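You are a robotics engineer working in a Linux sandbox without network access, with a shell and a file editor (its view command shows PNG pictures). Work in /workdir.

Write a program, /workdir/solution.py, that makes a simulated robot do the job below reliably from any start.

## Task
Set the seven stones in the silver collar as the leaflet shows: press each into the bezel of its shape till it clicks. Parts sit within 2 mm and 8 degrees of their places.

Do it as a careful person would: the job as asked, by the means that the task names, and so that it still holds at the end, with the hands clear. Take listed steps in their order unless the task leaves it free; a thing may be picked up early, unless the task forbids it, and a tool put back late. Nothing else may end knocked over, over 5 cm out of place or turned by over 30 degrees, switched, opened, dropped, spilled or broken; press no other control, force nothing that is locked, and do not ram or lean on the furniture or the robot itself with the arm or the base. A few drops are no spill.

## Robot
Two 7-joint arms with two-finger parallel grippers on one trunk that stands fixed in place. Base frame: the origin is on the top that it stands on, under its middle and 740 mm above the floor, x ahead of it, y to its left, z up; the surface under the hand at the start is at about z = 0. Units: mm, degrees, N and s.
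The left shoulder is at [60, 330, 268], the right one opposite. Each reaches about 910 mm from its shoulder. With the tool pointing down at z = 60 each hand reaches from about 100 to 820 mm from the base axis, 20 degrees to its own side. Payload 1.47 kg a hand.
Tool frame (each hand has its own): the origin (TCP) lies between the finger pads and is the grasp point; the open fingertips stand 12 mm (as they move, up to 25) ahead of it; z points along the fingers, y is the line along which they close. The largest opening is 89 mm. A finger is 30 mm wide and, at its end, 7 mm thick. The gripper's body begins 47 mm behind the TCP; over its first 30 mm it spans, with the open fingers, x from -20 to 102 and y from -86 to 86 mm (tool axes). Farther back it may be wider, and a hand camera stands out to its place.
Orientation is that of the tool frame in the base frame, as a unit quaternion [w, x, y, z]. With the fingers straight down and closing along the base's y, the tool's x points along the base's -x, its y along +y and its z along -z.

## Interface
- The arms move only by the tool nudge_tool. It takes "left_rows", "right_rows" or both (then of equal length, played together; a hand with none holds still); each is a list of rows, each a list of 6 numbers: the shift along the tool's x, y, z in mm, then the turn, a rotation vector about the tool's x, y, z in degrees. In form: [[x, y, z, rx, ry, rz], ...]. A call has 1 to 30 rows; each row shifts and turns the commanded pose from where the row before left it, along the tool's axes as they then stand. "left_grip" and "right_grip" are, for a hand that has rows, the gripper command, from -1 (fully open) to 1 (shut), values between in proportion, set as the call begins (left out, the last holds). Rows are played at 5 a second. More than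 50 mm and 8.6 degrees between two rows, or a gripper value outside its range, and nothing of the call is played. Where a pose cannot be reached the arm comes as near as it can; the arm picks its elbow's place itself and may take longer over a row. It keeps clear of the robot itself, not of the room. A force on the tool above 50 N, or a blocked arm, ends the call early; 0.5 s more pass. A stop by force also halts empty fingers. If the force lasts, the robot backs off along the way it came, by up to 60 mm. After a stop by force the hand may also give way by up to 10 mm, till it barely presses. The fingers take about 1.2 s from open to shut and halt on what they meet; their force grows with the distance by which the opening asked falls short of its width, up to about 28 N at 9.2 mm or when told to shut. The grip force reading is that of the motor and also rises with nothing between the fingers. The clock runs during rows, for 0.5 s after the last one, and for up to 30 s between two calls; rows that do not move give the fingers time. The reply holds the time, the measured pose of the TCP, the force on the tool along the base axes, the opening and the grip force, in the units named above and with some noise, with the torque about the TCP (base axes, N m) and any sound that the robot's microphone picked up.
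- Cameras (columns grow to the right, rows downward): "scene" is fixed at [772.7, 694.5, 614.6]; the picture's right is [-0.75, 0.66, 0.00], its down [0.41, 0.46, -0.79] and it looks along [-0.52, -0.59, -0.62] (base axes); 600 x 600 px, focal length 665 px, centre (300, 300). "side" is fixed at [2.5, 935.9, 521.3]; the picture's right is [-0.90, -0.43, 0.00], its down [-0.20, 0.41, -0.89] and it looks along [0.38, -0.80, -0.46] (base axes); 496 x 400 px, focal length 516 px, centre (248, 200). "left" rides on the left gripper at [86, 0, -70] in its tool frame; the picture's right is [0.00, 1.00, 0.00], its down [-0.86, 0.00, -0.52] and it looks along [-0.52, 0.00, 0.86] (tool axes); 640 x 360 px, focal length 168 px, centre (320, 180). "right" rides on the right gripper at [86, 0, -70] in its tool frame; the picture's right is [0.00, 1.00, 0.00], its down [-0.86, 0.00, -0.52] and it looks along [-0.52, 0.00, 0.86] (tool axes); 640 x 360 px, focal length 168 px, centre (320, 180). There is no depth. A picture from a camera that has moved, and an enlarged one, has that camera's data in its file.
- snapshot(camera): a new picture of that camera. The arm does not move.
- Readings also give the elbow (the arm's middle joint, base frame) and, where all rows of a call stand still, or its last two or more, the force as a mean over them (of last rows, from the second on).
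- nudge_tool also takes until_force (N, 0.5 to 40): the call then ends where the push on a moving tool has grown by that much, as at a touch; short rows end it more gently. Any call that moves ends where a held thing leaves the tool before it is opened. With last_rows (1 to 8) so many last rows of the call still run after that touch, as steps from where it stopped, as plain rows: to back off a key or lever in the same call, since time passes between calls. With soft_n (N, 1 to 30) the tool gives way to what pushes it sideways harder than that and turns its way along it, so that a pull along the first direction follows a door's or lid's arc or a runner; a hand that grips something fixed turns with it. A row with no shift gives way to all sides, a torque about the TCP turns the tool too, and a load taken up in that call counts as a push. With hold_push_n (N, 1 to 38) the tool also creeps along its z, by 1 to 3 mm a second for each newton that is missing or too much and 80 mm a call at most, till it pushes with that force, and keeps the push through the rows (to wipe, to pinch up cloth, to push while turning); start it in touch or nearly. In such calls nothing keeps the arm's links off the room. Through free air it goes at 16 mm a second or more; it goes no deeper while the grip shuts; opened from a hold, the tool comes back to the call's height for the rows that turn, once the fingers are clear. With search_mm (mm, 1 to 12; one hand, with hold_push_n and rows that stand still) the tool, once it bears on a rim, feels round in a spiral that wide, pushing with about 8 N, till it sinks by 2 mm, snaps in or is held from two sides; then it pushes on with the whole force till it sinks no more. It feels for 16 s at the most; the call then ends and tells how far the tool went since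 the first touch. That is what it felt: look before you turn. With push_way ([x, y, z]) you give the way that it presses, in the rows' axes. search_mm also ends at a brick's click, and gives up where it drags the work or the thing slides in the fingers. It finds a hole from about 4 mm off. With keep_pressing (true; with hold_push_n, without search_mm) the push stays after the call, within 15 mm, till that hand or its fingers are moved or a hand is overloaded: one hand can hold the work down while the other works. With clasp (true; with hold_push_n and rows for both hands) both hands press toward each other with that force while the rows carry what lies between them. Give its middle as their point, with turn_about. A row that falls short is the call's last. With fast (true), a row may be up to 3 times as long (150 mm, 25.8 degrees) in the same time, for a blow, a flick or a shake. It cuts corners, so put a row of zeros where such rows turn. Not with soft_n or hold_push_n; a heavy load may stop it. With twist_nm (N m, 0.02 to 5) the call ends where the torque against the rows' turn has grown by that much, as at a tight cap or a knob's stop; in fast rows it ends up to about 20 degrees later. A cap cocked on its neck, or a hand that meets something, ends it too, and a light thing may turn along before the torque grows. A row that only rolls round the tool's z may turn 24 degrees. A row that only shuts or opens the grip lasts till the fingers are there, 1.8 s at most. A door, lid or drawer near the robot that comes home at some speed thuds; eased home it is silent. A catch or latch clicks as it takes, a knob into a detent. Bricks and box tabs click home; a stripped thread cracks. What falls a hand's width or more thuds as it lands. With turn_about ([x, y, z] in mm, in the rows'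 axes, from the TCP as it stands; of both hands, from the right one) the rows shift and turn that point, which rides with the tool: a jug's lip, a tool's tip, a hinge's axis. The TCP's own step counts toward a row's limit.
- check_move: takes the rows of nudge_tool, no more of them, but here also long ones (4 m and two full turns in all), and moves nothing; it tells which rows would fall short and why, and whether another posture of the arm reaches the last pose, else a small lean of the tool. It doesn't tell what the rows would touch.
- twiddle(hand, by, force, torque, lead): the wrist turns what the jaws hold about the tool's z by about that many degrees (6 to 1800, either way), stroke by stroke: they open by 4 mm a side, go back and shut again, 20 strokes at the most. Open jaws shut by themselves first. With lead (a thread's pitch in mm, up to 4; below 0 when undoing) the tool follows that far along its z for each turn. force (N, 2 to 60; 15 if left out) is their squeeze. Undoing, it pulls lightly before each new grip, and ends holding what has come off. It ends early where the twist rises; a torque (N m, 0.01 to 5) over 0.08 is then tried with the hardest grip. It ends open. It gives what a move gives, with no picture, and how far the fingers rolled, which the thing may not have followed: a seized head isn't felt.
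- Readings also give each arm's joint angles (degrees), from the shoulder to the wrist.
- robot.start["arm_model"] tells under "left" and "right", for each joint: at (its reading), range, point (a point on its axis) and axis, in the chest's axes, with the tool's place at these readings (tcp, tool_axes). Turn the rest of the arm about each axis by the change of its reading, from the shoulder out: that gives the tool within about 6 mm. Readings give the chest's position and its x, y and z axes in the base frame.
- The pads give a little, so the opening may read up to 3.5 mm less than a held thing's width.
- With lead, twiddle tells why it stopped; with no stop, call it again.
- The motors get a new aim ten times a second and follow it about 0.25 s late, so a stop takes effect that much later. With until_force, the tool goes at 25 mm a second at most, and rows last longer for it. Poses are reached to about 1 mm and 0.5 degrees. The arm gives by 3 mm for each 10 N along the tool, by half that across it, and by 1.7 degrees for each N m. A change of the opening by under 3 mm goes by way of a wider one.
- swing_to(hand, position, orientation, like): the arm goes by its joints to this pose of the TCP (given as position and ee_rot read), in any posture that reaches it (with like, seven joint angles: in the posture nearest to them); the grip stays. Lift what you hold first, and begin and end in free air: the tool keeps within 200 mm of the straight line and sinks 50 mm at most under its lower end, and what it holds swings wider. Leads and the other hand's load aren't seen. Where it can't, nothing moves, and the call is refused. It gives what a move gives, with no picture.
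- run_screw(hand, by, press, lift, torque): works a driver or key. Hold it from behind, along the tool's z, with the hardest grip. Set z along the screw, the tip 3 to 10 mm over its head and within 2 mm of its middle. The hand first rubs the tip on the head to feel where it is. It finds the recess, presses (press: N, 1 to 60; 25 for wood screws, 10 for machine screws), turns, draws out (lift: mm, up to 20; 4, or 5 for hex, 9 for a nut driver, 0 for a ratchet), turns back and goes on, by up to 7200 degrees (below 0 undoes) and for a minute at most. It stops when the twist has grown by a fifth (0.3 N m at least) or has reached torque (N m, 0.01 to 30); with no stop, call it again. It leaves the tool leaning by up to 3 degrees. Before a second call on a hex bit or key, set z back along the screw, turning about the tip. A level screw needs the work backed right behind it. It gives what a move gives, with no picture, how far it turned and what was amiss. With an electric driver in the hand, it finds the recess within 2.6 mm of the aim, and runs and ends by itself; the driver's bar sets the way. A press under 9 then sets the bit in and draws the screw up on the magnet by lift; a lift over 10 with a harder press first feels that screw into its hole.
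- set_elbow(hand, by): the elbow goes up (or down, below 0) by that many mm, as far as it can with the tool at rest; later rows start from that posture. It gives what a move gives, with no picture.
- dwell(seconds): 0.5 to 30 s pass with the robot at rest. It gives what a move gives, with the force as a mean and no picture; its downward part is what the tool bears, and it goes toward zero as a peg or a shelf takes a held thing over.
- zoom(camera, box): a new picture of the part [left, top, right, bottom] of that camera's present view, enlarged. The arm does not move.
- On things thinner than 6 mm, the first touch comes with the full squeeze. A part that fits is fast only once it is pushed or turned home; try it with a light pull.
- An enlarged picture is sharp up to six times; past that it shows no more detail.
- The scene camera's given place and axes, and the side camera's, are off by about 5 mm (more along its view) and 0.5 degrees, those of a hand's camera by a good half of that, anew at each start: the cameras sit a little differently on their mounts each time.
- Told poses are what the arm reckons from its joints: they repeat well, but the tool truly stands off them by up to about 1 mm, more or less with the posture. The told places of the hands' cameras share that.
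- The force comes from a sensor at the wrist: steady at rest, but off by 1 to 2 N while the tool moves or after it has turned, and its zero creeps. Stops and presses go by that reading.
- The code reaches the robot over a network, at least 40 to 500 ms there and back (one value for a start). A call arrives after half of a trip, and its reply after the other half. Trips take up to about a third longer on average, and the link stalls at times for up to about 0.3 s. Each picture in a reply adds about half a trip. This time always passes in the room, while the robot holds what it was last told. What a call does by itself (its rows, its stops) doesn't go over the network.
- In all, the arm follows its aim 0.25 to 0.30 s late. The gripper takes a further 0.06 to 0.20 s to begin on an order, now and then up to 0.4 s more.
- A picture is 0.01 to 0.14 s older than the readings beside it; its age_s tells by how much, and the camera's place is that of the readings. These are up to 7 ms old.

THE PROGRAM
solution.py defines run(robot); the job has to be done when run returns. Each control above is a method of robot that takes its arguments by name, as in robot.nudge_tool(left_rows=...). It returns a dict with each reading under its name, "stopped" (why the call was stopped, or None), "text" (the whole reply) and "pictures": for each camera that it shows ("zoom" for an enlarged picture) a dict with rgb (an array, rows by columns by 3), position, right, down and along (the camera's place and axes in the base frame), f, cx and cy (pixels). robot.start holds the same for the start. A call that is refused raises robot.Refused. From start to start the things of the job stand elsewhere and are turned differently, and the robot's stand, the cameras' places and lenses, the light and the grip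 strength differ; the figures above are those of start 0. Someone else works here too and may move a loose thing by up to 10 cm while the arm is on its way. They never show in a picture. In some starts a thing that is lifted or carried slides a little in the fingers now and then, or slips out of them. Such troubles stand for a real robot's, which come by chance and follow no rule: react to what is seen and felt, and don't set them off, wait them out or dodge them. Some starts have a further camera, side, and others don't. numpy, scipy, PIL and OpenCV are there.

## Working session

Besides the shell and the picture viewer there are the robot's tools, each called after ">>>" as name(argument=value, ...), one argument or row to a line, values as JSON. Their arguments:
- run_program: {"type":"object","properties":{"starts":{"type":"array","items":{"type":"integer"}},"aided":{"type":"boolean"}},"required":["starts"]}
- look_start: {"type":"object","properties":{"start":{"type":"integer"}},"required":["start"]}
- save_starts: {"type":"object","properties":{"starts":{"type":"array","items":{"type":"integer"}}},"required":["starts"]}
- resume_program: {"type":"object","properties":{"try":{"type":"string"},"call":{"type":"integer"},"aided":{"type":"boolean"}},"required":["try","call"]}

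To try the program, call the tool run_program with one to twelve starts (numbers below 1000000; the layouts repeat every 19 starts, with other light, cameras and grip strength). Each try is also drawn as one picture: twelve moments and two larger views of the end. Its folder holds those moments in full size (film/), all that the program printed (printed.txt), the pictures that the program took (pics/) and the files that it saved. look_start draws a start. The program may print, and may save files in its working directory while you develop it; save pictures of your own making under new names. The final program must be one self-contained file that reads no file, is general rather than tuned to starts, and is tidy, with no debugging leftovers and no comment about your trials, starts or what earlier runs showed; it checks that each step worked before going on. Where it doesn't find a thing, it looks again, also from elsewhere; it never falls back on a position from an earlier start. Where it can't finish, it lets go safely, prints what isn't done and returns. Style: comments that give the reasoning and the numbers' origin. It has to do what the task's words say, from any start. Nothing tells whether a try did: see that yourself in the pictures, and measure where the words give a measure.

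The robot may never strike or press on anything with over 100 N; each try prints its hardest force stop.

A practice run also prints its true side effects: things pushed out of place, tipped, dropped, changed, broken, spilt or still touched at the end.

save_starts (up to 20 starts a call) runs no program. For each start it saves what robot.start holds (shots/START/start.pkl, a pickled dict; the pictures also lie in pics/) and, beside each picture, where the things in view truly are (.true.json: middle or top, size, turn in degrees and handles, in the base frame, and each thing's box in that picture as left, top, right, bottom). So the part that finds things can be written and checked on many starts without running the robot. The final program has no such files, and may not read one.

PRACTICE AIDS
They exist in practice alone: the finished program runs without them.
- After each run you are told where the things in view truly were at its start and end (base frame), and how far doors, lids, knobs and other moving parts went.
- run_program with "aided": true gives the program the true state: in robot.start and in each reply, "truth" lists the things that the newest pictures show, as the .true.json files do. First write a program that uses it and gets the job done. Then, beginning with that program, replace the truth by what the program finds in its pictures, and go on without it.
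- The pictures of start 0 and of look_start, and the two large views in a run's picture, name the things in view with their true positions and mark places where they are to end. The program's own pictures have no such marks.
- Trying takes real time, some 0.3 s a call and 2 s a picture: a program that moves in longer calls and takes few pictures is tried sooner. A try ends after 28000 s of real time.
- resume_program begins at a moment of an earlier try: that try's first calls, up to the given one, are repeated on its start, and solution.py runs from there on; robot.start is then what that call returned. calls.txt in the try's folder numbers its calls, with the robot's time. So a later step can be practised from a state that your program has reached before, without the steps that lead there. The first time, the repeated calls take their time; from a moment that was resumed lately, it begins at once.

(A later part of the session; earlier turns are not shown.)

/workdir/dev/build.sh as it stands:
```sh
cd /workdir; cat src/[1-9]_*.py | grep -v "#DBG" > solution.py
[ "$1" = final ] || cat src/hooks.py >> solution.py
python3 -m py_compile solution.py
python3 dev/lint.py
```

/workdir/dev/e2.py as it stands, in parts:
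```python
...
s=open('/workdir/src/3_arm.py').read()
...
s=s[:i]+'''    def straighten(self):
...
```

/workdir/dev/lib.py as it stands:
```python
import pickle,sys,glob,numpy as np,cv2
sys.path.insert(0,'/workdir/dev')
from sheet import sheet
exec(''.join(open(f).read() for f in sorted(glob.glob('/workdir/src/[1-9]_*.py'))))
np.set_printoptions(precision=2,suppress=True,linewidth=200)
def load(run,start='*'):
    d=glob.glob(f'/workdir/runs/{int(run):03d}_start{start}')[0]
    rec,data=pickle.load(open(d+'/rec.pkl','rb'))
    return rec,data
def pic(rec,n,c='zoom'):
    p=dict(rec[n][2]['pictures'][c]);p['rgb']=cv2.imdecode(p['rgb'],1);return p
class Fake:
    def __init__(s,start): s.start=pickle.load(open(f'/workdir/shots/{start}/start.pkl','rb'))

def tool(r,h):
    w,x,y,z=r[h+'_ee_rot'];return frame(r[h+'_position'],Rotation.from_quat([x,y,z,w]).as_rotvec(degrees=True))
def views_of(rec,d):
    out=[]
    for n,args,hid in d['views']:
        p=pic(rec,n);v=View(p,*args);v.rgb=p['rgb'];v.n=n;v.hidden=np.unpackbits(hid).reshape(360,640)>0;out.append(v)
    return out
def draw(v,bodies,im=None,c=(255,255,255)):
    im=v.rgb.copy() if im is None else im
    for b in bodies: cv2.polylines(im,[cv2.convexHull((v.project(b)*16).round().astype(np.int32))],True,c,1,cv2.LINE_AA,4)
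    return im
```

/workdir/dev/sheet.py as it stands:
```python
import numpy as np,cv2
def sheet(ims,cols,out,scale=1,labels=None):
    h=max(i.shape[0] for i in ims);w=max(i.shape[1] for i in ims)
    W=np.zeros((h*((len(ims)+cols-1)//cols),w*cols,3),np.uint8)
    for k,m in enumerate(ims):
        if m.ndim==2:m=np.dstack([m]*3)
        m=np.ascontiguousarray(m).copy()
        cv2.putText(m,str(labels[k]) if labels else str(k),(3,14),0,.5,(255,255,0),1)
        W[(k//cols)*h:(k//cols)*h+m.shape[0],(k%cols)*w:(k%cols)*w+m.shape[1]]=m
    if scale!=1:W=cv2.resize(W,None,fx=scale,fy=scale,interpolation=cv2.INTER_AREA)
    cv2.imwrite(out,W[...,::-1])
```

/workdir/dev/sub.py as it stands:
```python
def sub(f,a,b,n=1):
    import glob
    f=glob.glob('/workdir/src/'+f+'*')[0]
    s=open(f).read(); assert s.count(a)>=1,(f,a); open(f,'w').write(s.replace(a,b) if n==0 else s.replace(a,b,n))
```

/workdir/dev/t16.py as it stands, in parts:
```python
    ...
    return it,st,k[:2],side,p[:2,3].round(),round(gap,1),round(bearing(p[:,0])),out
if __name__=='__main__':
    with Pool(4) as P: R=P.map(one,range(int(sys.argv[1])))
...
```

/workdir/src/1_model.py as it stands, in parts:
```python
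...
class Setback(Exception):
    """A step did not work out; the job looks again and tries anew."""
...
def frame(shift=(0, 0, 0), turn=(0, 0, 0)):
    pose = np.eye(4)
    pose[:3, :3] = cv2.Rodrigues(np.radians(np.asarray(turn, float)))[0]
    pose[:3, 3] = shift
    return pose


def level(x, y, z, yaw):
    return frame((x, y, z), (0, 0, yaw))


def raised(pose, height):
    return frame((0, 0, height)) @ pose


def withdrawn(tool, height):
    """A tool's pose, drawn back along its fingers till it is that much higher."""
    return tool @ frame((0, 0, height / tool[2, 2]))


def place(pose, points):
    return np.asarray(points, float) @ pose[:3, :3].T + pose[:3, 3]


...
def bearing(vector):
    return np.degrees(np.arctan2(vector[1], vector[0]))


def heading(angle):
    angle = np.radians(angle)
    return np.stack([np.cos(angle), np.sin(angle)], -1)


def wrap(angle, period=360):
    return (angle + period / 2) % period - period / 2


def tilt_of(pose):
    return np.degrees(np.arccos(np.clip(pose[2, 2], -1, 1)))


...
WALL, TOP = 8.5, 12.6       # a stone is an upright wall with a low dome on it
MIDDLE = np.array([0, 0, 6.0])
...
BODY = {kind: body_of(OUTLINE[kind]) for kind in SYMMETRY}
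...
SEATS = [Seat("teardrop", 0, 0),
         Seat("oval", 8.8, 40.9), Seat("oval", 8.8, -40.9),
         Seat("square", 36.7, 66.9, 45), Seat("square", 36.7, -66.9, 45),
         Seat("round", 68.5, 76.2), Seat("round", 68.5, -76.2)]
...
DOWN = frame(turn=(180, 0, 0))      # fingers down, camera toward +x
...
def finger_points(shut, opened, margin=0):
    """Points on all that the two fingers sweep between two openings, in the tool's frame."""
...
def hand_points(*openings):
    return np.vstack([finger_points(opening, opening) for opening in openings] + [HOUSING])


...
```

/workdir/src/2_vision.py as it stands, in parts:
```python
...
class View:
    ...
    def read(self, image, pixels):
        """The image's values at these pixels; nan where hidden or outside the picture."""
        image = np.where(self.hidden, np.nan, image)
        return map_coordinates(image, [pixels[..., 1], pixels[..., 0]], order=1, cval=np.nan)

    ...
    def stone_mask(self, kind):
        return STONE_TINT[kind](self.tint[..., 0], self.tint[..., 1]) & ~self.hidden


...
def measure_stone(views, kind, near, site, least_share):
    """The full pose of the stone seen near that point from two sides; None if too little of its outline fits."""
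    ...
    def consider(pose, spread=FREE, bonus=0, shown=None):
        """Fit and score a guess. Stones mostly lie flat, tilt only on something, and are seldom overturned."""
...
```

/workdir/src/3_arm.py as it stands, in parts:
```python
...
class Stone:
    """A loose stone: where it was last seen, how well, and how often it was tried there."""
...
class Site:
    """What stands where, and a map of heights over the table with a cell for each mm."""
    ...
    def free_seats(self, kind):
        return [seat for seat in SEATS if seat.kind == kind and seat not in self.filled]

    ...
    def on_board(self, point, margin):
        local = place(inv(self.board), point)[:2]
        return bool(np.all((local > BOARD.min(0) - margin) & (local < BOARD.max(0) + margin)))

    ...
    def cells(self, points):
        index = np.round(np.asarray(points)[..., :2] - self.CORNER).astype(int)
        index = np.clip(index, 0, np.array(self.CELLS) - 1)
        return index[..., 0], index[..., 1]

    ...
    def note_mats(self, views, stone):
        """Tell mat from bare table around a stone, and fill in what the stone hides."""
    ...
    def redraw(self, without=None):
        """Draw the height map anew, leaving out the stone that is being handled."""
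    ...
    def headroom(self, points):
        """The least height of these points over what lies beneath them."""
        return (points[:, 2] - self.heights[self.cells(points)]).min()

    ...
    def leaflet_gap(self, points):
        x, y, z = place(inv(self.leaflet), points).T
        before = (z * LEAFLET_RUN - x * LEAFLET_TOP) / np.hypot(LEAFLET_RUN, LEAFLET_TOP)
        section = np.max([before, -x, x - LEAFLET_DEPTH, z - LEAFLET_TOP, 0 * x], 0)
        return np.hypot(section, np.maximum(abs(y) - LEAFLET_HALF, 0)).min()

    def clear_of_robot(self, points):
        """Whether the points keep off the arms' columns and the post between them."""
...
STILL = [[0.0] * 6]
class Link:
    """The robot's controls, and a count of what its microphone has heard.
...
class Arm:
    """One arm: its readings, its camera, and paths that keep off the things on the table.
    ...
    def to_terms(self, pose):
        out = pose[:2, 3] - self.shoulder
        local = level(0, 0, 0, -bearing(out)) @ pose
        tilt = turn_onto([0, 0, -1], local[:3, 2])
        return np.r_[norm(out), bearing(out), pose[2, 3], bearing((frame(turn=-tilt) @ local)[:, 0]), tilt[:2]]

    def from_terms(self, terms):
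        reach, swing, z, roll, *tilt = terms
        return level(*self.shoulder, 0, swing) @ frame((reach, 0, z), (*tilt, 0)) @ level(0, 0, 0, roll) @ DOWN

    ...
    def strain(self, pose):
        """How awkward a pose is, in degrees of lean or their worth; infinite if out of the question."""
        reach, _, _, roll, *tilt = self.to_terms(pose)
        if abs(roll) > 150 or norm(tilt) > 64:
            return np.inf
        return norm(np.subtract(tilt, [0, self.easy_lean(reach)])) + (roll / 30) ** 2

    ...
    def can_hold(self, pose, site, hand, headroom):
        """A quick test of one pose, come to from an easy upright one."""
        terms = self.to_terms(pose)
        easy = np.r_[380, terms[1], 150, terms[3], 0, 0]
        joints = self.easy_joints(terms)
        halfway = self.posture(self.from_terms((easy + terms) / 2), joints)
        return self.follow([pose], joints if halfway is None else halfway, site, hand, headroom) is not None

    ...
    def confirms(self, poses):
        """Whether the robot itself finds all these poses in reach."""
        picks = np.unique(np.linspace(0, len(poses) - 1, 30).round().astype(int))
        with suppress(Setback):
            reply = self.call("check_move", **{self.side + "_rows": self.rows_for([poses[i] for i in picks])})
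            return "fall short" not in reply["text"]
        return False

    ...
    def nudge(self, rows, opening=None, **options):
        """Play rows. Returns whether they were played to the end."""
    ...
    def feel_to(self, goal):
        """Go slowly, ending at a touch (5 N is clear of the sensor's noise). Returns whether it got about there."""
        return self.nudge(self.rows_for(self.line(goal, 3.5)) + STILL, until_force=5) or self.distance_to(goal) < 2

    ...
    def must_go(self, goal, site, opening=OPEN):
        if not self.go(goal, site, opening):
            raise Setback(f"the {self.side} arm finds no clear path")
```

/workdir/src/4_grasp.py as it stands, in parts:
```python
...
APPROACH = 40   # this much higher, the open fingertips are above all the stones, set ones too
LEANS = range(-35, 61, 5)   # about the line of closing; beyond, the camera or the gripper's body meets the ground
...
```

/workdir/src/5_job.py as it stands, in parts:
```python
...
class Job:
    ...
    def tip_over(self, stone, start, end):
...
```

View /workdir/dev/o.png

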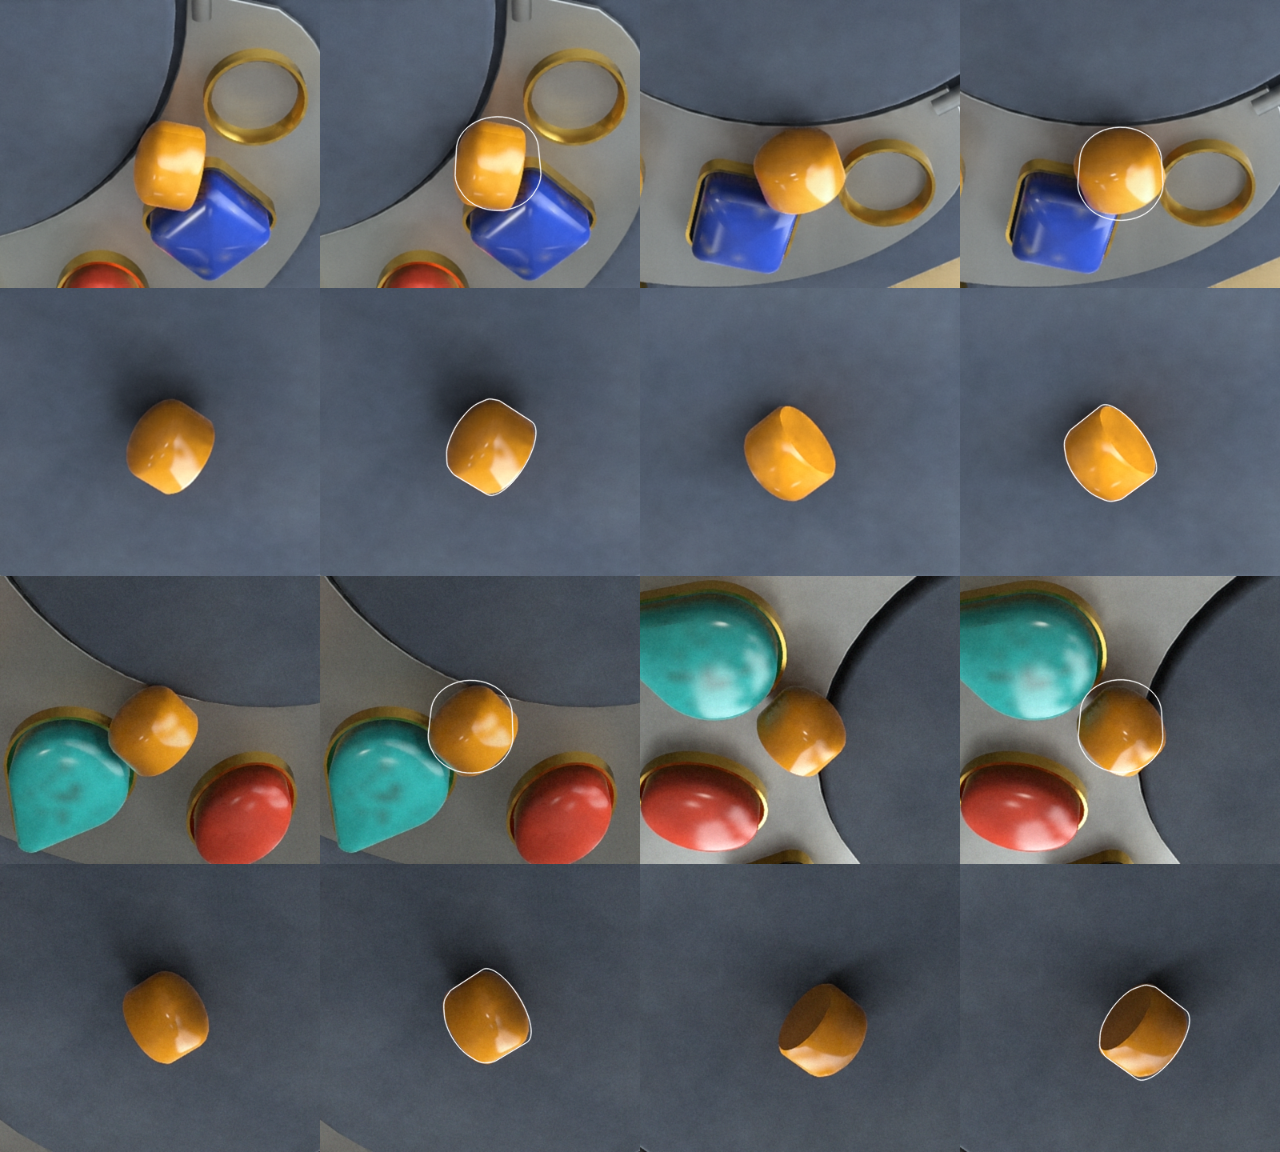

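```bash
cd /workdir/dev; ./lg 28 1030 458 466 | cut -c1-200; cat > e5.py <<'E'
from sub import sub
sub('2','''    for seat in site.free_seats(kind):
        if norm(place(site.collar @ seat.pose, MIDDLE) - near) < 14:''','''    if kind == "round":     # on its side it has much the same blob at any heading
        for yaw in range(0, 360, 30):
            consider(level(*place(on_side, MIDDLE), yaw) @ frame(turn=(0, 90, 0)) @ frame(-MIDDLE))
    for seat in site.free_seats(kind):
        if norm(place(site.collar @ seat.pose, MIDDLE) - near) < 14:''')
E
python3 e5.py; cat > t26.py <<'E'
# re-measure all recorded round stones
from lib import *
import lib,re
from multiprocessing import Pool
def one(dd):
    run,st=map(int,re.findall(r'\d+',dd.split('/')[-1])[:2]);out=[]
    try: rec,data=pickle.load(open(dd+'/rec.pkl','rb'))
    except Exception: return []
    for d in data:
        if 'near' in d and d['kind']=='round' and d['truth'] and 'filled' in d and norm(d['near']-d['truth']['centre'])<20:
            vs=views_of(rec,d);site=Site(d['collar'],d['leaflet'],[np.array([60,330]),np.array([60,-330])]);site.filled=[SEATS[i] for i in d['filled']]
            site.note_mats(vs,Stone('round',d['near']));site.redraw();lib.FITS=[(0,0,0)]
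            r=measure_stone(vs,d['kind'],d['near'],site,.35);b=max(lib.FITS,key=lambda f:f[0])
            f=lambda r:None if r is None else (round(tilt_of(r)),round(wrap(bearing(r[:,2])-d['truth']['yaw'])),round(norm(place(r,[0,0,6.3])-d['truth']['centre']),1))
            out.append((run,st,d['views'][-1][0],d['truth']['tilt'],f(d['result']),f(r),round(b[1],2)))
    return out
if __name__=='__main__':
    with Pool(4) as P: R=sum(P.map(one,sorted(d for d in glob.glob('/workdir/runs/0*_start*') if int(d.split('/')[-1][:3])>=13)),[])
    print(len(R))
    for r in R:
        if r[3]>30 or r[5] is None or abs(r[5][0]-r[3])>8: print(str(r).replace('np.float64',''))
E
time python3 t26.py
```

```text
[458 558s] STONE round [391.23 -26.81 36.26] yaw 44.5 tilt 89.3 | err [0.23 0.19 0.26] dyaw 0.0 truetilt 90 cpu 0.4
[458 558s] PLAN set right None cpu 0.0
[459 561s] . r 1 {right: 1.0} [406.2, -29.6, 99.5] F [0.2, -0.7, 0.1] w 0.0 q [27, 9, 14, 129, -3, 42, 41] 
[461 563s] . r 7 {right: 1.0} [377.8, -14.3, 101.7] F [-0.3, -0.2, 0.2] w 0.0 q [25, 7, 20, 132, -4, 42, 2] 
[462 566s] . r 13 {until_force: 5} [378.5, -14.4, 62.2] F [0.2, 0.0, -0.3] w 0.0 q [26, 13, 19, 133, -7, 36, 5] 
[463 568s] . r 7 {until_force: 5} [392.1, -27.5, 67.8] F [-0.2, 0.2, 0.3] w 0.0 q [24, 12, 18, 132, -6, 36, 2] 
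[464 569s] . r 2 [392.4, -27.2, 79.6] F [0.2, -0.3, 0.0] w 0.0 q [24, 10, 18, 132, -5, 38, 1] 
[466 572s] . r 8 {right: -1.0} [428.6, -197.0, 193.2] F [0.3, -0.3, 0.0] w 88.6 q [12, -13, 8, 136, 2, 56, 26] 
241
(17, 13, 1055, 166, (17, 150, (2.0)), (17, 150, (2.0)), (0.95))
(17, 13, 1106, 180, (176, 126, (1.0)), (176, 119, (1.0)), (0.95))
(17, 13, 1130, 90, None, (87, -92, (1.3)), (0.94))
(17, 13, 1219, 90, (90, -90, (0.6)), (89, -91, (0.6)), (0.98))
(19, 15, 1276, 180, None, None, 0)
(19, 15, 1284, 180, (179, -163, (0.7)), (179, -142, (0.7)), (0.99))
(19, 15, 1309, 90, (88, -89, (0.5)), (88, -89, (0.5)), (0.97))
(20, 16, 838, 180, (179, -177, (1.5)), (179, 176, (1.5)), (0.98))
(20, 16, 861, 90, (93, -87, (0.7)), (93, -87, (0.7)), (0.99))
(26, 1020, 321, 90, (89, -90, (0.9)), (89, -91, (0.9)), (0.99))
(26, 1021, 469, 180, (178, 27, (0.6)), (178, 27, (0.6)), (0.99))
(26, 1021, 496, 180, None, None, 0)
(26, 1021, 504, 180, (178, 65, (0.5)), (178, 65, (0.5)), (0.99))
(26, 1021, 543, 180, (179, -120, (1.4)), (179, -120, (1.4)), (0.97))
(26, 1021, 571, 90, (87, -88, (1.4)), (87, -88, (1.4)), (0.92))
(26, 1028, 468, 0, (3, -150, (1.4)), (60, 53, (1.2)), (0.8))
(28, 1030, 396, 92, None, None, 0)
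(28, 1030, 404, 92, (91, 90, (1.3)), (91, 90, (1.3)), (0.83))
(28, 1030, 426, 90, None, None, (0.21))
(28, 1030, 433, 90, (0, 69, (2.4)), (0, 69, (2.4)), (0.45))
(28, 1030, 458, 90, (89, 89, (0.4)), (89, 89, (0.4)), (0.98))
(28, 1030, 541, 180, (178, 3, (1.9)), (178, 3, (1.9)), (0.99))
(28, 1030, 567, 90, (87, 93, (1.4)), (87, 93, (1.4)), (0.94))
(28, 1043, 439, 90, (89, 91, (1.3)), (89, 91, (1.3)), (0.99))
(29, 1024, 547, 90, (88, -91, (3.3)), (88, -91, (3.3)), (0.76))
(29, 1024, 559, 90, None, (93, 88, (1.4)), (0.83))
(29, 1024, 650, 90, (0, 42, (1.9)), (88, -90, (3.4)), (0.85))
(29, 1024, 684, 90, (91, -89, (2.6)), (91, -89, (2.6)), (0.81))
(29, 1024, 707, 180, (178, 145, (1.4)), (178, 145, (1.4)), (0.91))
(29, 1024, 744, 180, None, None, 0)
(29, 1024, 792, 180, (178, -172, (1.3)), (178, -172, (1.3)), (0.95))
(29, 1024, 940, 90, (87, -87, (1.2)), (87, -87, (1.2)), (0.93))
real	2m2.522s
user	3m55.852s
sys	0m2.117s
```

```bash
cd /workdir/dev; cat > e6.py <<'E'
from sub import sub
sub('2','''            consider(level(*place(on_side, MIDDLE), yaw) @ frame(turn=(0, 90, 0)) @ frame(-MIDDLE))
''','''            guess = level(*place(on_side, MIDDLE), yaw) @ frame(turn=(0, 90, 0)) @ frame(-MIDDLE)
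            if abs(tilt_of(consider(guess)) - 90) > 10:
                fits.pop()
''')
E
python3 e6.py; cat > t27.py <<'E'
from lib import *
ims=[]
for run,st,ns in ((19,15,(1276,)),(26,1021,(496,)),(28,1030,(396,426)),(29,1024,(744,))):
    rec,data=load(run,st)
    for d in data:
        if 'near' in d and d['views'][-1][0] in ns:
            vs=views_of(rec,d)
            for v in vs: ims+= [v.rgb[:,120:520],np.dstack([v.stone_mask('round'),v.hidden,v.hidden]).astype(np.uint8)[:,120:520]*255]
im=np.vstack([np.hstack(ims[i:i+4]) for i in range(0,len(ims),4)]);cv2.imwrite('o.png',cv2.resize(im,None,fx=.55,fy=.55)[...,::-1])
E
python3 t27.py
```

```text
(no output)
```

View /workdir/dev/o.png

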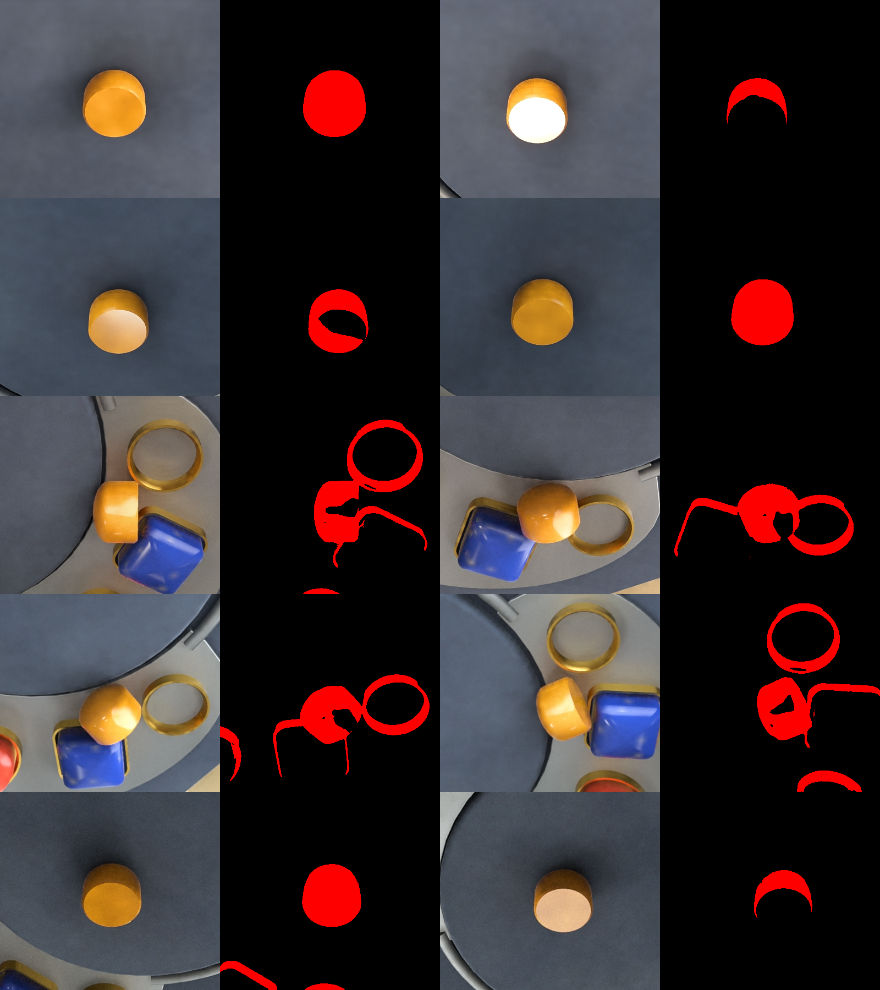

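```bash
cd /workdir/dev; cat > e7.py <<'E'
from sub import sub
sub('4','''def spot_on_disc(''','''def plan_freeing(kind, pose, arm, site):
    """Two poses between which the shut fingers push a hemmed-in stone by 50 into the open; or None."""
    body = place(pose, BODY[kind])
    middle, options = body.mean(0), []
    for way, side, lean, aside in product(range(0, 360, 15), (90, -90), LEANS, (0, 4, -4)):
        ahead, across = level(0, 0, 0, way)[:3, :2].T
        hand = level(0, 0, 0, way + side) @ DOWN @ frame(turn=(0, lean, 0))
        tips = place(hand, finger_points(0, 0))
        tips = tips[tips[:, 2] < tips[:, 2].min() + WALL / 2]
        behind = middle - (np.ptp(body @ ahead) / 2 + 12) * ahead + aside * across - tips.mean(0)
        start = frame((*behind[:2], body[:, 2].min() + 2 - tips[:, 2].min())) @ hand
        track = np.vstack([body + run * ahead for run in (20, 35, 50)])
        homeward = ahead @ (site.board[:3, 3] - middle) > 0     # and so not toward the table's edge
        if homeward and site.headroom(track) > -1 and site.leaflet_gap(track) > 0 and site.clear_of_robot(body + 50 * ahead):
            options.append((arm.strain(start) + 3 * abs(aside), [start, frame(55 * ahead) @ start]))
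    for cost, stroke in sorted(options, key=lambda option: option[0]):
        poses = [withdrawn(stroke[0], APPROACH), *stroke]
        if cost < 90 and all(arm.can_hold(tool, site, hand_points(0), 1) for tool in poses) and arm.confirms(poses):
            return stroke
    return None


def spot_on_disc(''')
sub('5','''    def tip_over(self, stone, start, end):
        arm = self.arm
        arm.nudge(STILL, 0)
        arm.must_go(raised(start, APPROACH), self.site, 0)
        if not (arm.feel_to(start) and arm.feel_to(end)):
            raise Setback(f"the {stone.kind} stone does not tip over")
''','''    def push(self, stone, start, end):
        arm = self.arm
        arm.nudge(STILL, 0)
        arm.must_go(withdrawn(start, APPROACH), self.site, 0)
        if not (arm.feel_to(start) and arm.feel_to(end)):
            raise Setback(f"the {stone.kind} stone does not give way")
''')
sub('5','self.tip_over(stone, *plan)','self.push(stone, *plan)')
sub('5','''        else:
            raise Setback(f"the {self.arm.side} hand finds no grip''','''        elif stone.tries > 2 and not site.on_board(stone.middle, 0) and (plan := plan_freeing(kind, pose, self.arm, site)):
            self.push(stone, *plan)
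        else:
            raise Setback(f"the {self.arm.side} hand finds no grip''')
E
python3 e7.py; cat > t22.py <<'E'
from lib import *
import time
R=Fake(2);a=Arm(Link(R),'left');a.berth=25
Arm.confirms=lambda s,p:all(norm(q[:2,3]-s.shoulder)>79 for q in p);Arm.straighten=lambda s:None
site=Site(level(251,120,24,0),level(483,189,0,0),[a.shoulder])
L=[('oval',level(63,258,0,-119))]+[(k,level(*(a.shoulder+r*heading(an)),0,an)) for k in ('round','square') for r in (62,66,70,74) for an in (-100,-40,0,50)]
for kind,p in L:
    t=time.time();s=plan_freeing(kind,p,a,site)
    print(kind,p[:2,3].round(),round(norm(p[:2,3]-a.shoulder)),s and [a.to_terms(x).round() for x in s],round(time.time()-t,1))
E
python3 t22.py
```

```text
oval [ 63. 258.] 72 None 1.1
round [ 49. 269.] 62 None 0.9
round [108. 290.] 62 None 1.2
round [122. 330.] 62 None 1.0
round [100. 377.] 62 None 0.7
round [ 49. 265.] 66 None 1.0
round [111. 287.] 66 None 1.2
round [126. 330.] 66 None 1.0
round [103. 380.] 66 None 0.6
round [ 48. 261.] 70 None 1.0
round [114. 285.] 70 None 1.2
round [130. 330.] 70 None 1.0
round [105. 384.] 70 None 0.6
round [ 47. 257.] 74 None 1.0
round [117. 282.] 74 None 1.2
round [134. 330.] 74 None 1.0
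round [108. 387.] 74 None 0.6
square [ 49. 269.] 62 None 1.0
square [108. 290.] 62 None 1.1
square [122. 330.] 62 None 1.1
square [100. 377.] 62 None 0.7
square [ 49. 265.] 66 None 1.0
square [111. 287.] 66 None 1.2
square [126. 330.] 66 None 1.0
square [103. 380.] 66 None 0.6
square [ 48. 261.] 70 None 1.0
square [114. 285.] 70 None 1.3
square [130. 330.] 70 None 1.0
square [105. 384.] 70 None 0.7
square [ 47. 257.] 74 None 1.1
square [117. 282.] 74 None 1.3
square [134. 330.] 74 None 1.0
square [108. 387.] 74 None 0.7
```

```bash
cd /workdir/dev; cat > t28.py <<'E'
from lib import *
from collections import Counter
R=Fake(2);a=Arm(Link(R),'left');a.berth=25
Arm.confirms=lambda s,p:all(norm(q[:2,3]-s.shoulder)>79 for q in p);Arm.straighten=lambda s:None
site=Site(level(251,120,24,0),level(483,189,0,0),[a.shoulder])
C=Counter();ch=a.can_hold
def can(pose,site,hand,h):
    P=place(pose,hand);r=ch(pose,site,hand,h)
    C[(site.headroom(P)>=h,site.clear_of_robot(P),r)]+=1
    if sum(C.values())<25: print(a.to_terms(pose).round(),round(site.headroom(P),1),site.clear_of_robot(P),r)
    return r
a.can_hold=can
plan_freeing('oval',level(63,258,0,-119),a,site);print(C)
E
python3 t28.py
```

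```text
[ 101. -105.   69.    0.   -0.   35.] 42.0 False False
[ 107. -101.   69.   11.   -7.   34.] 42.0 False False
[  95. -110.   69.  -10.    6.   34.] 42.0 False False
[  94. -106.   69.    1.   -0.   30.] 42.0 False False
[ 100. -102.   69.   12.   -6.   29.] 42.0 False False
[  88. -109.   69.  -11.    6.   29.] 42.0 False False
[  89. -106.   69.    1.   -0.   25.] 42.0 False False
[ 105. -105.   69.    0.   -0.   35.] 42.0 False False
[110. -96.  69.  21. -13.  33.] 42.0 False False
[  94. -102.   69.   12.   -5.   24.] 42.0 False False
[  97. -105.   69.    0.   -0.   35.] 42.0 False False
[104. -98.  69.  23. -12.  28.] 42.0 False False
[  83. -108.   69.  -12.    5.   24.] 42.0 False False
[ 110. -101.   69.   11.   -6.   34.] 42.0 False False
[ 99. -99.  69.  24. -10.  23.] 42.0 False False
[  87. -114.   69.  -21.   12.   33.] 42.0 False False
[  84. -106.   69.    1.   -0.   20.] 42.0 False False
[  89. -103.   69.   13.   -5.   19.] 42.0 False False
[  99. -110.   69.  -10.    6.   35.] 42.0 False False
[  98. -105.   69.    0.   -0.   30.] 42.0 False False
[ 103. -101.   69.   11.   -7.   34.] 42.0 False False
[ 103. -101.   69.   11.   -6.   29.] 42.0 False False
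[  80. -113.   69.  -22.   11.   28.] 42.0 False False
[  90. -106.   69.    1.   -0.   30.] 42.0 False False
Counter({(np.True_, False, False): 766, (np.True_, True, False): 6, (np.True_, True, True): 1})
```

```bash
cd /workdir/dev; cat > e8.py <<'E'
s=open('/workdir/src/4_grasp.py').read()
i=s.index('def plan_freeing');j=s.index('def spot_on_disc')
s=s[:i]+'''def plan_freeing(kind, pose, arm, site):
    """Two poses between which the shut fingers push a hemmed-in stone by 50 into the open; or None."""
    body = place(pose, BODY[kind])
    middle, options = body.mean(0), []
    for way in range(0, 360, 10):
        ahead, across = level(0, 0, 0, way)[:3, :2].T
        track = np.vstack([body + run * ahead for run in (20, 35, 50)])
        if (ahead @ (site.board[:3, 3] - middle) < 0        # that would be toward the table's edge
                or site.headroom(track) < -1 or site.leaflet_gap(track) <= 0
                or not site.clear_of_robot(body + 50 * ahead)):
            continue
        for roll, lean, aside in product((0, 90, -90), range(-40, 51, 5), (0, 3, -3, 6, -6)):
            hand = arm.from_terms([0, bearing(middle[:2] - arm.shoulder), 0, roll, 0, lean])
            tips = place(hand, finger_points(0, 0))
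            tips = tips[tips[:, 2] < tips[:, 2].min() + WALL]
            behind = middle - ((np.ptp(body @ ahead) + np.ptp(tips @ ahead)) / 2 + 5) * ahead + aside * across
            start = frame((*(behind - tips.mean(0))[:2], body[:, 2].min() + 2 - tips[:, 2].min())) @ hand
            options.append((arm.strain(start) + 5 * abs(aside), [start, frame(55 * ahead) @ start]))
    for cost, (start, end) in sorted(options, key=lambda option: option[0]):
        poses = [withdrawn(start, APPROACH), start, (start + end) / 2, end]
        if cost < 90 and all(arm.can_hold(tool, site, hand_points(0), 1) for tool in poses) and arm.confirms(poses):
            return start, end
    return None


'''+s[j:]
open('/workdir/src/4_grasp.py','w').write(s)
E
python3 e8.py; python3 t22.py;python3 t28.py | tail -1
```

```text
oval [ 63. 258.] 72 [array([  85., -104.,   29.,   16.,  -11.,   38.]), array([ 90., -67.,  29., -21.,  14.,  37.])] 0.9
round [ 49. 269.] 62 None 2.9
round [108. 290.] 62 None 4.4
round [122. 330.] 62 None 3.2
round [100. 377.] 62 None 2.2
round [ 49. 265.] 66 None 3.3
round [111. 287.] 66 None 4.6
round [126. 330.] 66 [array([90., 19., 23., 71., 16., 47.]), array([ 89., -17.,  23., 107., -15.,  48.])] 1.2
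round [103. 380.] 66 [array([90., 69., 23., 71., 16., 47.]), array([ 89.,  33.,  23., 107., -15.,  48.])] 0.7
round [ 48. 261.] 70 [array([  89., -120.,   23.,  -70.,  -17.,   47.]), array([  96.,  -86.,   23., -104.,   12.,   48.])] 1.3
round [114. 285.] 70 None 5.0
round [130. 330.] 70 [array([91., 19., 23., 71., 16., 47.]), array([ 90., -17.,  23., 107., -14.,  48.])] 0.8
round [105. 384.] 70 [array([91., 69., 23., 71., 16., 47.]), array([ 90.,  33.,  23., 107., -14.,  48.])] 0.5
round [ 47. 257.] 74 [array([  84., -114.,   29.,   14.,  -10.,   39.]), array([ 89., -77.,  29., -23.,  15.,  37.])] 0.6
round [117. 282.] 74 None 5.0
round [134. 330.] 74 [array([ 84.,  14.,  29., -14.,  10.,  39.]), array([ 89., -23.,  29.,  23., -15.,  37.])] 0.6
round [108. 387.] 74 [array([ 84.,  64.,  29., -14.,  10.,  39.]), array([ 89.,  27.,  29.,  23., -15.,  37.])] 0.3
square [ 49. 269.] 62 None 2.8
square [108. 290.] 62 None 4.1
square [122. 330.] 62 None 3.0
square [100. 377.] 62 None 2.0
square [ 49. 265.] 66 None 2.9
square [111. 287.] 66 None 4.0
square [126. 330.] 66 [array([90., 20., 23., 70., 17., 47.]), array([ 89., -16.,  23., 106., -14.,  48.])] 1.1
square [103. 380.] 66 [array([90., 70., 23., 70., 17., 47.]), array([ 89.,  34.,  23., 106., -14.,  48.])] 0.6
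square [ 48. 261.] 70 [array([  87., -115.,   29.,   15.,  -10.,   39.]), array([ 90., -79.,  29., -21.,  15.,  37.])] 1.2
square [114. 285.] 70 None 4.4
square [130. 330.] 70 [array([91., 19., 23., 71., 17., 47.]), array([ 90., -16.,  23., 106., -14.,  48.])] 0.7
square [105. 384.] 70 [array([91., 69., 23., 71., 17., 47.]), array([ 90.,  34.,  23., 106., -14.,  48.])] 0.4
square [ 47. 257.] 74 [array([  85., -115.,   29.,   15.,  -11.,   39.]), array([ 88., -78.,  29., -22.,  15.,  37.])] 0.5
square [117. 282.] 74 None 4.6
square [134. 330.] 74 [array([ 85.,  15.,  29., -15.,  11.,  39.]), array([ 88., -22.,  29.,  22., -15.,  37.])] 0.5
square [108. 387.] 74 [array([ 85.,  65.,  29., -15.,  11.,  39.]), array([ 88.,  28.,  29.,  22., -15.,  37.])] 0.3
Counter({(np.True_, False, False): 210, (np.True_, True, True): 48, (np.False_, False, False): 4, (np.False_, True, False): 3})
```

```bash
cd /workdir/dev; cat > e9.py <<'E'
from sub import sub
sub('4','(ahead @ (site.board[:3, 3] - middle) < 0        # that would be toward the table\'s edge','(abs(wrap(way - bearing(site.board[:3, 3] - middle))) > 115      # toward the table\'s edge')
E
python3 e9.py; python3 t22.py | grep -c None; cd ..; dev/sp 23 1009 | head -14; bash dev/build.sh; cat >> solution.py <<'E'
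_si=Site.__init__
def _si2(s,*a):
    _si(s,*a); s.filled=[SEATS[0],SEATS[int(__import__('os').environ.get('X',2))]]
Site.__init__=_si2
E
sed -n 248,253p runs/023_start1009/calls.txt | cut -c1-120
```

```text
15
[72] teardrop [200 -63 11 ] yaw 78 tilt 0 | dyaw 0 T 0 
[73] PLAN set right w 26 open 36 tt 0, 0, roll, 1 
[95] SET teardrop 0
[103] oval [ 285 -148 10] yaw 143 tilt 21 | dyaw 1 T 21 
[104] PLAN set right w 19 open 29 tt 21, 2, roll, -75 
[113] !! oval stone is no longer in the fingers
[117] !! oval stone is not where it was expected
[125] oval [234 -89 11] yaw -123 tilt 174 | err [0 1 0] dyaw 0 T 180 
[126] PLAN lay right w 22 open 32 tt 6, [288, 54, 34, -27, 6, 0 ], [516, 58, 56, 1, 0, -5 ] 
[148] oval [338 120 33] yaw -95 tilt 179 | dyaw 0 T 180 
[149] PLAN lay right w 19 open 29 tt 60, [516, 57, 54, 26, 27, -53 ], [545, 60, 56, 44, -21, 21] 
[168] !! oval stone is not where it was expected
[176] oval [318 118 37] yaw 16 tilt 85 | dyaw -87 T 90 
[190] oval [313 134 33 ] yaw 21 tilt 0 | dyaw 0 T 0 
LONG 1567         elif stone.tries > 2 and not site.on_board(stone.mid
248 331.3 s check_move
249 333.2 s nudge_tool
250 335.1 s nudge_tool
251 335.3 s zoom
252 338.0 s check_move
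253 339.1 s nudge_tool
```

>>> resume_program(
  try="023_start1009",
  call=251,
  aided=true,
)

```text
start 1009: the program ran to its end; ended at 1435 s after 807 calls; force stops 0; side effects: none; picture: runs/030_start1009/film.png
truly, at the start (base frame, mm): teardrop stone middle [201.0, -63.0, 11.0], turned -12.0 degrees; oval stone middle [104.0, 192.0, 6.0], turned -17.0 degrees; oval stone middle [285.0, -149.0, 10.0], turned 52.0 degrees; square stone middle [153.0, 237.0, 6.0], turned -55.0 degrees; square stone middle [265.0, -96.0, 10.0], turned 33.0 degrees; round stone middle [157.0, 329.0, 6.0], turned 81.0 degrees; round stone middle [189.0, 169.0, 6.0], turned 112.0 degrees; silver collar middle [313.0, 120.0, 25.0], turned -90.0 degrees; leaflet middle [580.0, 189.0, 133.0], turned -90.0 degrees; beige stone mat middle [193.0, -120.0, 3.0], turned -58.0 degrees; beige stone mat middle [290.0, 355.0, 3.0], turned -90.0 degrees
truly, at the end (base frame, mm): teardrop stone middle [247.0, 121.0, 31.0], turned -89.0 degrees; oval stone middle [102.0, 268.0, 6.0], turned 3.0 degrees; oval stone middle [261.0, 161.0, 31.0], turned -89.0 degrees; square stone middle [288.0, 53.0, 31.0], turned -91.0 degrees; square stone middle [289.0, 187.0, 31.0], turned -1.0 degrees; round stone middle [320.0, 44.0, 31.0], turned 36.0 degrees; round stone middle [321.0, 197.0, 31.0], turned 111.0 degrees; beige stone mat middle [290.0, 355.0, 3.0], turned -90.0 degrees
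Trying again: the oval stone has not clicked.
Trying again: the left hand finds no grip on the oval stone.
Trying again: the left hand finds no grip on the oval stone.
Trying again: the left hand finds no grip on the oval stone.
Trying again: the left hand finds no grip on the oval stone.
Trying again: the left hand finds no grip on the oval stone.
Trying again: the left hand finds no grip on the oval stone.
Trying again: the left hand finds no grip on the oval stone.
Trying again: the left hand finds no grip on the oval stone.
Trying again: the left hand finds no grip on the oval stone.
Trying again: the left hand finds no grip on the oval stone.
Trying again: the left hand finds no grip on the oval stone.
Trying again: the left hand finds no grip on the oval stone.
Trying again: the left hand finds no grip on the oval stone.
Trying again: the left hand finds no grip on the oval stone.
Trying again: the left hand finds no grip on the oval stone.
Trying again: the left hand finds no grip on the oval stone.
Trying again: the left hand finds no grip on the oval stone.
Trying again: the left hand finds no grip on the oval stone.
Trying again: the left hand finds no grip on the oval stone.
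Trying again: the left hand finds no grip on the oval stone.
Trying again: the oval stone does not give way.
Trying again: the left hand finds no grip on the oval stone.
Trying again: the left hand finds no grip on the oval stone.
Not done: the next oval stone could not be set. Not set: oval.
```

```bash
cd /workdir; ls -d runs/03*; dev/sp 30 1009 | head -24
```

```text
runs/030_start1009
[79] oval [259 161 30 ] yaw 2 tilt 0 | dyaw 2 T 0 
[97] !! oval stone has not clicked
[108] oval [260 160 30 ] yaw 0 tilt 0 | dyaw 0 T 0 
[109] PLAN lay left w 20 open 30 tt 0, [262, -40, 54, 24, 0, 0 ], [348, -36, 57, 7, 0, 0 ] 
[130] oval [338 121 33 ] yaw 159 tilt 0 | dyaw -1 T 0 
[131] PLAN set left w 19 open 29 tt 0, 1, roll, 17 
[154] SET oval 1
[162] square [152 237 6 ] yaw 79 tilt 0 | dyaw 0 T 0 
[163] PLAN lay left w 20 open 30 tt 30, [133, -44, 31, 33, -16, 24], [351, -36, 58, 6, -3, 29] 
[184] square [338 121 33 ] yaw 60 tilt 0 | dyaw 0 T 0 
[185] PLAN set left w 20 open 30 tt 0, 4, roll, 7 
[207] SET square 4
[222] square [266 -93 10] yaw 70 tilt 18 | err [0 1 0] dyaw 1 T 17 
[223] PLAN set right w 20 open 30 tt 18, 3, roll, 21 
[246] SET square 3
[262] round [156 329 6 ] yaw 5 tilt 0 | dyaw 0 T 0 
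[263] PLAN lay left w 18 open 28 tt 35, [101, 0, 29, 0, 0, 35 ], [353, -36, 57, 6, -4, 34] 
[285] round [338 121 33 ] yaw -3 tilt 0 | dyaw 0 T 0 
[286] PLAN set left w 18 open 28 tt 0, 6, roll, 7 
[308] SET round 6
[316] round [189 168 6 ] yaw -3 tilt 2 | dyaw 0 T 0 
[317] PLAN lay left w 18 open 28 tt 13, [203, -52, 29, 52, -10, 7], [342, -37, 55, 7, -1, 9] 
[342] round [337 122 33 ] yaw -6 tilt 0 | dyaw 0 T 0 
[343] PLAN set left w 18 open 28 tt 0, 5, roll, 7 
```

```bash
cd /workdir; dev/sp 30 1009 | sed -n '25,45p'; grep -n "until_force" runs/030_start1009/log.txt | awk -F'[' '$2+0>370' | cut -c1-250 | head; grep -c "check:" runs/030_start1009/log.txt; grep "check:" runs/030_start1009/log.txt | tail -3
```

```text
[365] SET round 5
[391] oval [ 63 257 6] yaw 62 tilt 2 | dyaw 1 T 0 
[391] PLAN lay left None 
[391] !! left hand finds no grip on the oval stone
[399] oval [ 63 257 6] yaw -117 tilt 2 | dyaw 1 T 0 
[399] PLAN lay left None 
[399] !! left hand finds no grip on the oval stone
[406] oval [ 63 258 6 ] yaw 62 tilt 0 | dyaw 1 T 0 
[406] PLAN lay left None 
[406] !! left hand finds no grip on the oval stone
[414] oval [ 63 258 6 ] yaw 59 tilt 0 | dyaw -2 T 0 
[414] PLAN lay left None 
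[414] !! left hand finds no grip on the oval stone
[422] oval [ 63 258 6 ] yaw 57 tilt 0 | dyaw -3 T 0 
[422] PLAN lay left None 
[422] !! left hand finds no grip on the oval stone
[493] oval [ 63 258 6 ] yaw 57 tilt 0 | dyaw -3 T 0 
[493] PLAN lay left None 
[493] !! left hand finds no grip on the oval stone
[501] oval [ 63 257 6] yaw -117 tilt 2 | dyaw 1 T 0 
[501] PLAN lay left None 
995:[720 1321s]    . nudge l 16 {'until_force': 5} [40.8, 243.9, 28.8] F [0.1, 0.0, 0.1] w 0.0 q [90, -10, 4, 171, 5, 59, 2] 
996:[721 1325s]    . nudge l 17 {'until_force': 5} [90.0, 243.2, 29.7] F [-0.2, 0.2, -0.1] w 0.0 q [82, -9, -2, 170, -5, 59, -2] {'stopp': 'the force on the tool changed by as much as was '}
4
[675 1246s]   check: left hand would fall short: row 4 (row 4: the arm would meet the robot's body; short by 4.0 mm and 0.0 degrees; another posture of the arm reaches the last pose)
[715 1308s]   check: left hand would fall short: row 2 (row 2: the arm would meet the robot's body; short by 9.0 mm and 0.0 degrees; another posture of the arm reaches the last pose)
[800 1422s]   check: left hand would fall short: row 4 (row 4: the arm would meet the robot's body; short by 8.0 mm and 0.0 degrees; another posture of the arm reaches the last pose)
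```

```bash
cd /workdir; dev/lg 30 1009 714 730 | cut -c1-220; cd dev; cat > t29.py <<'E'
from lib import *
rec,data=load(30,1009);ims=[]
for d in data:
    if 'near' in d and d['views'][-1][0] in (406,729,730,731,732):
        vs=views_of(rec,d);site=Site(d['collar'],d['leaflet'],[np.array([60,330]),np.array([60,-330])])
        site.note_mats(vs,Stone('oval',d['near']));i,j=site.cells(d['near'])
        m=cv2.resize((site.mats[i-60:i+60,j-60:j+60]*50).astype(np.uint8),(360,360))
        ims.append(np.hstack([v.rgb for v in vs]+[np.dstack([m]*3)]))
cv2.imwrite('o.png',cv2.resize(np.vstack(ims),None,fx=.6,fy=.6)[...,::-1])
E
python3 t29.py
```

```text
[714 1308s] STONE oval [ 63.25 257.46 6.8 ] yaw 62.1 tilt 2.2 | err [ 0.25 -0.54 0.8 ] dyaw 1.1 truetilt 0 cpu 0.5
[714 1308s] PLAN set left None cpu 0.0
[714 1308s] PLAN lay left None cpu 2.4
[715 1308s] check: left hand would fall short: row 2 (row 2: the arm would meet the robots body; short by 9.0 mm and 0.0 degrees; another posture of the arm reaches the last pose)
[717 1315s] . l 1 {left: 1.0} [34.1, 202.2, 98.0] F [-0.2, -1.5, 1.0] w 0.0 q [100, -30, 2, 167, 1, 73, -24] 
[719 1318s] . l 6 {left: 1.0} [41.6, 210.0, 68.8] F [-1.2, -0.9, 0.7] w 0.0 q [90, -14, 2, 164, 4, 70, 2] 
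[720 1321s] . l 16 {until_force: 5} [40.8, 243.9, 28.8] F [0.1, 0.0, 0.1] w 0.0 q [90, -10, 4, 171, 5, 59, 2] 
[721 1325s] . l 17 {until_force: 5} [90.0, 243.2, 29.7] F [-0.2, 0.2, -0.1] w 0.0 q [82, -9, -2, 170, -5, 59, -2] {stopp: the force on the tool changed by as much as was }
[721 1325s] SETBACK in advance the oval stone does not give way
[722 1327s] . l 5 [91.7, 200.7, 80.4] F [-0.1, 0.3, -0.1] w 0.0 q [82, -14, 0, 161, -4, 72, -3] 
[724 1330s] . l 10 {left: -1.0} [199.6, 209.7, 197.9] F [-0.5, 0.8, -0.6] w 88.7 q [56, -34, -10, 150, -7, 89, 34] 
[725 1331s] . swing l 0 [199.5, 209.7, 197.6] F [-0.4, 0.9, -0.6] w 88.7 q [46, -33, -1, 151, -3, 88, 29] 
[726 1334s] . l 10 {left: -1.0} [293.8, 304.9, 315.6] F [0.1, 0.6, -0.7] w 88.7 q [18, -38, -7, 134, -5, 96, 66] 
[727 1335s] . swing l 0 [293.5, 305.0, 315.6] F [0.0, 0.9, -0.9] w 88.7 q [10, -38, -2, 134, -3, 96, 62] 
[728 1337s] . l 9 {left: -1.0} [313.7, 448.4, 419.9] F [1.1, -0.1, -0.8] w 88.7 q [-13, -35, -8, 116, -4, 99, 96] 
[729 1339s] . swing l 0 [313.4, 448.3, 419.9] F [1.2, 0.1, -0.4] w 88.7 q [-23, -35, -2, 116, -1, 98, 91] 
```

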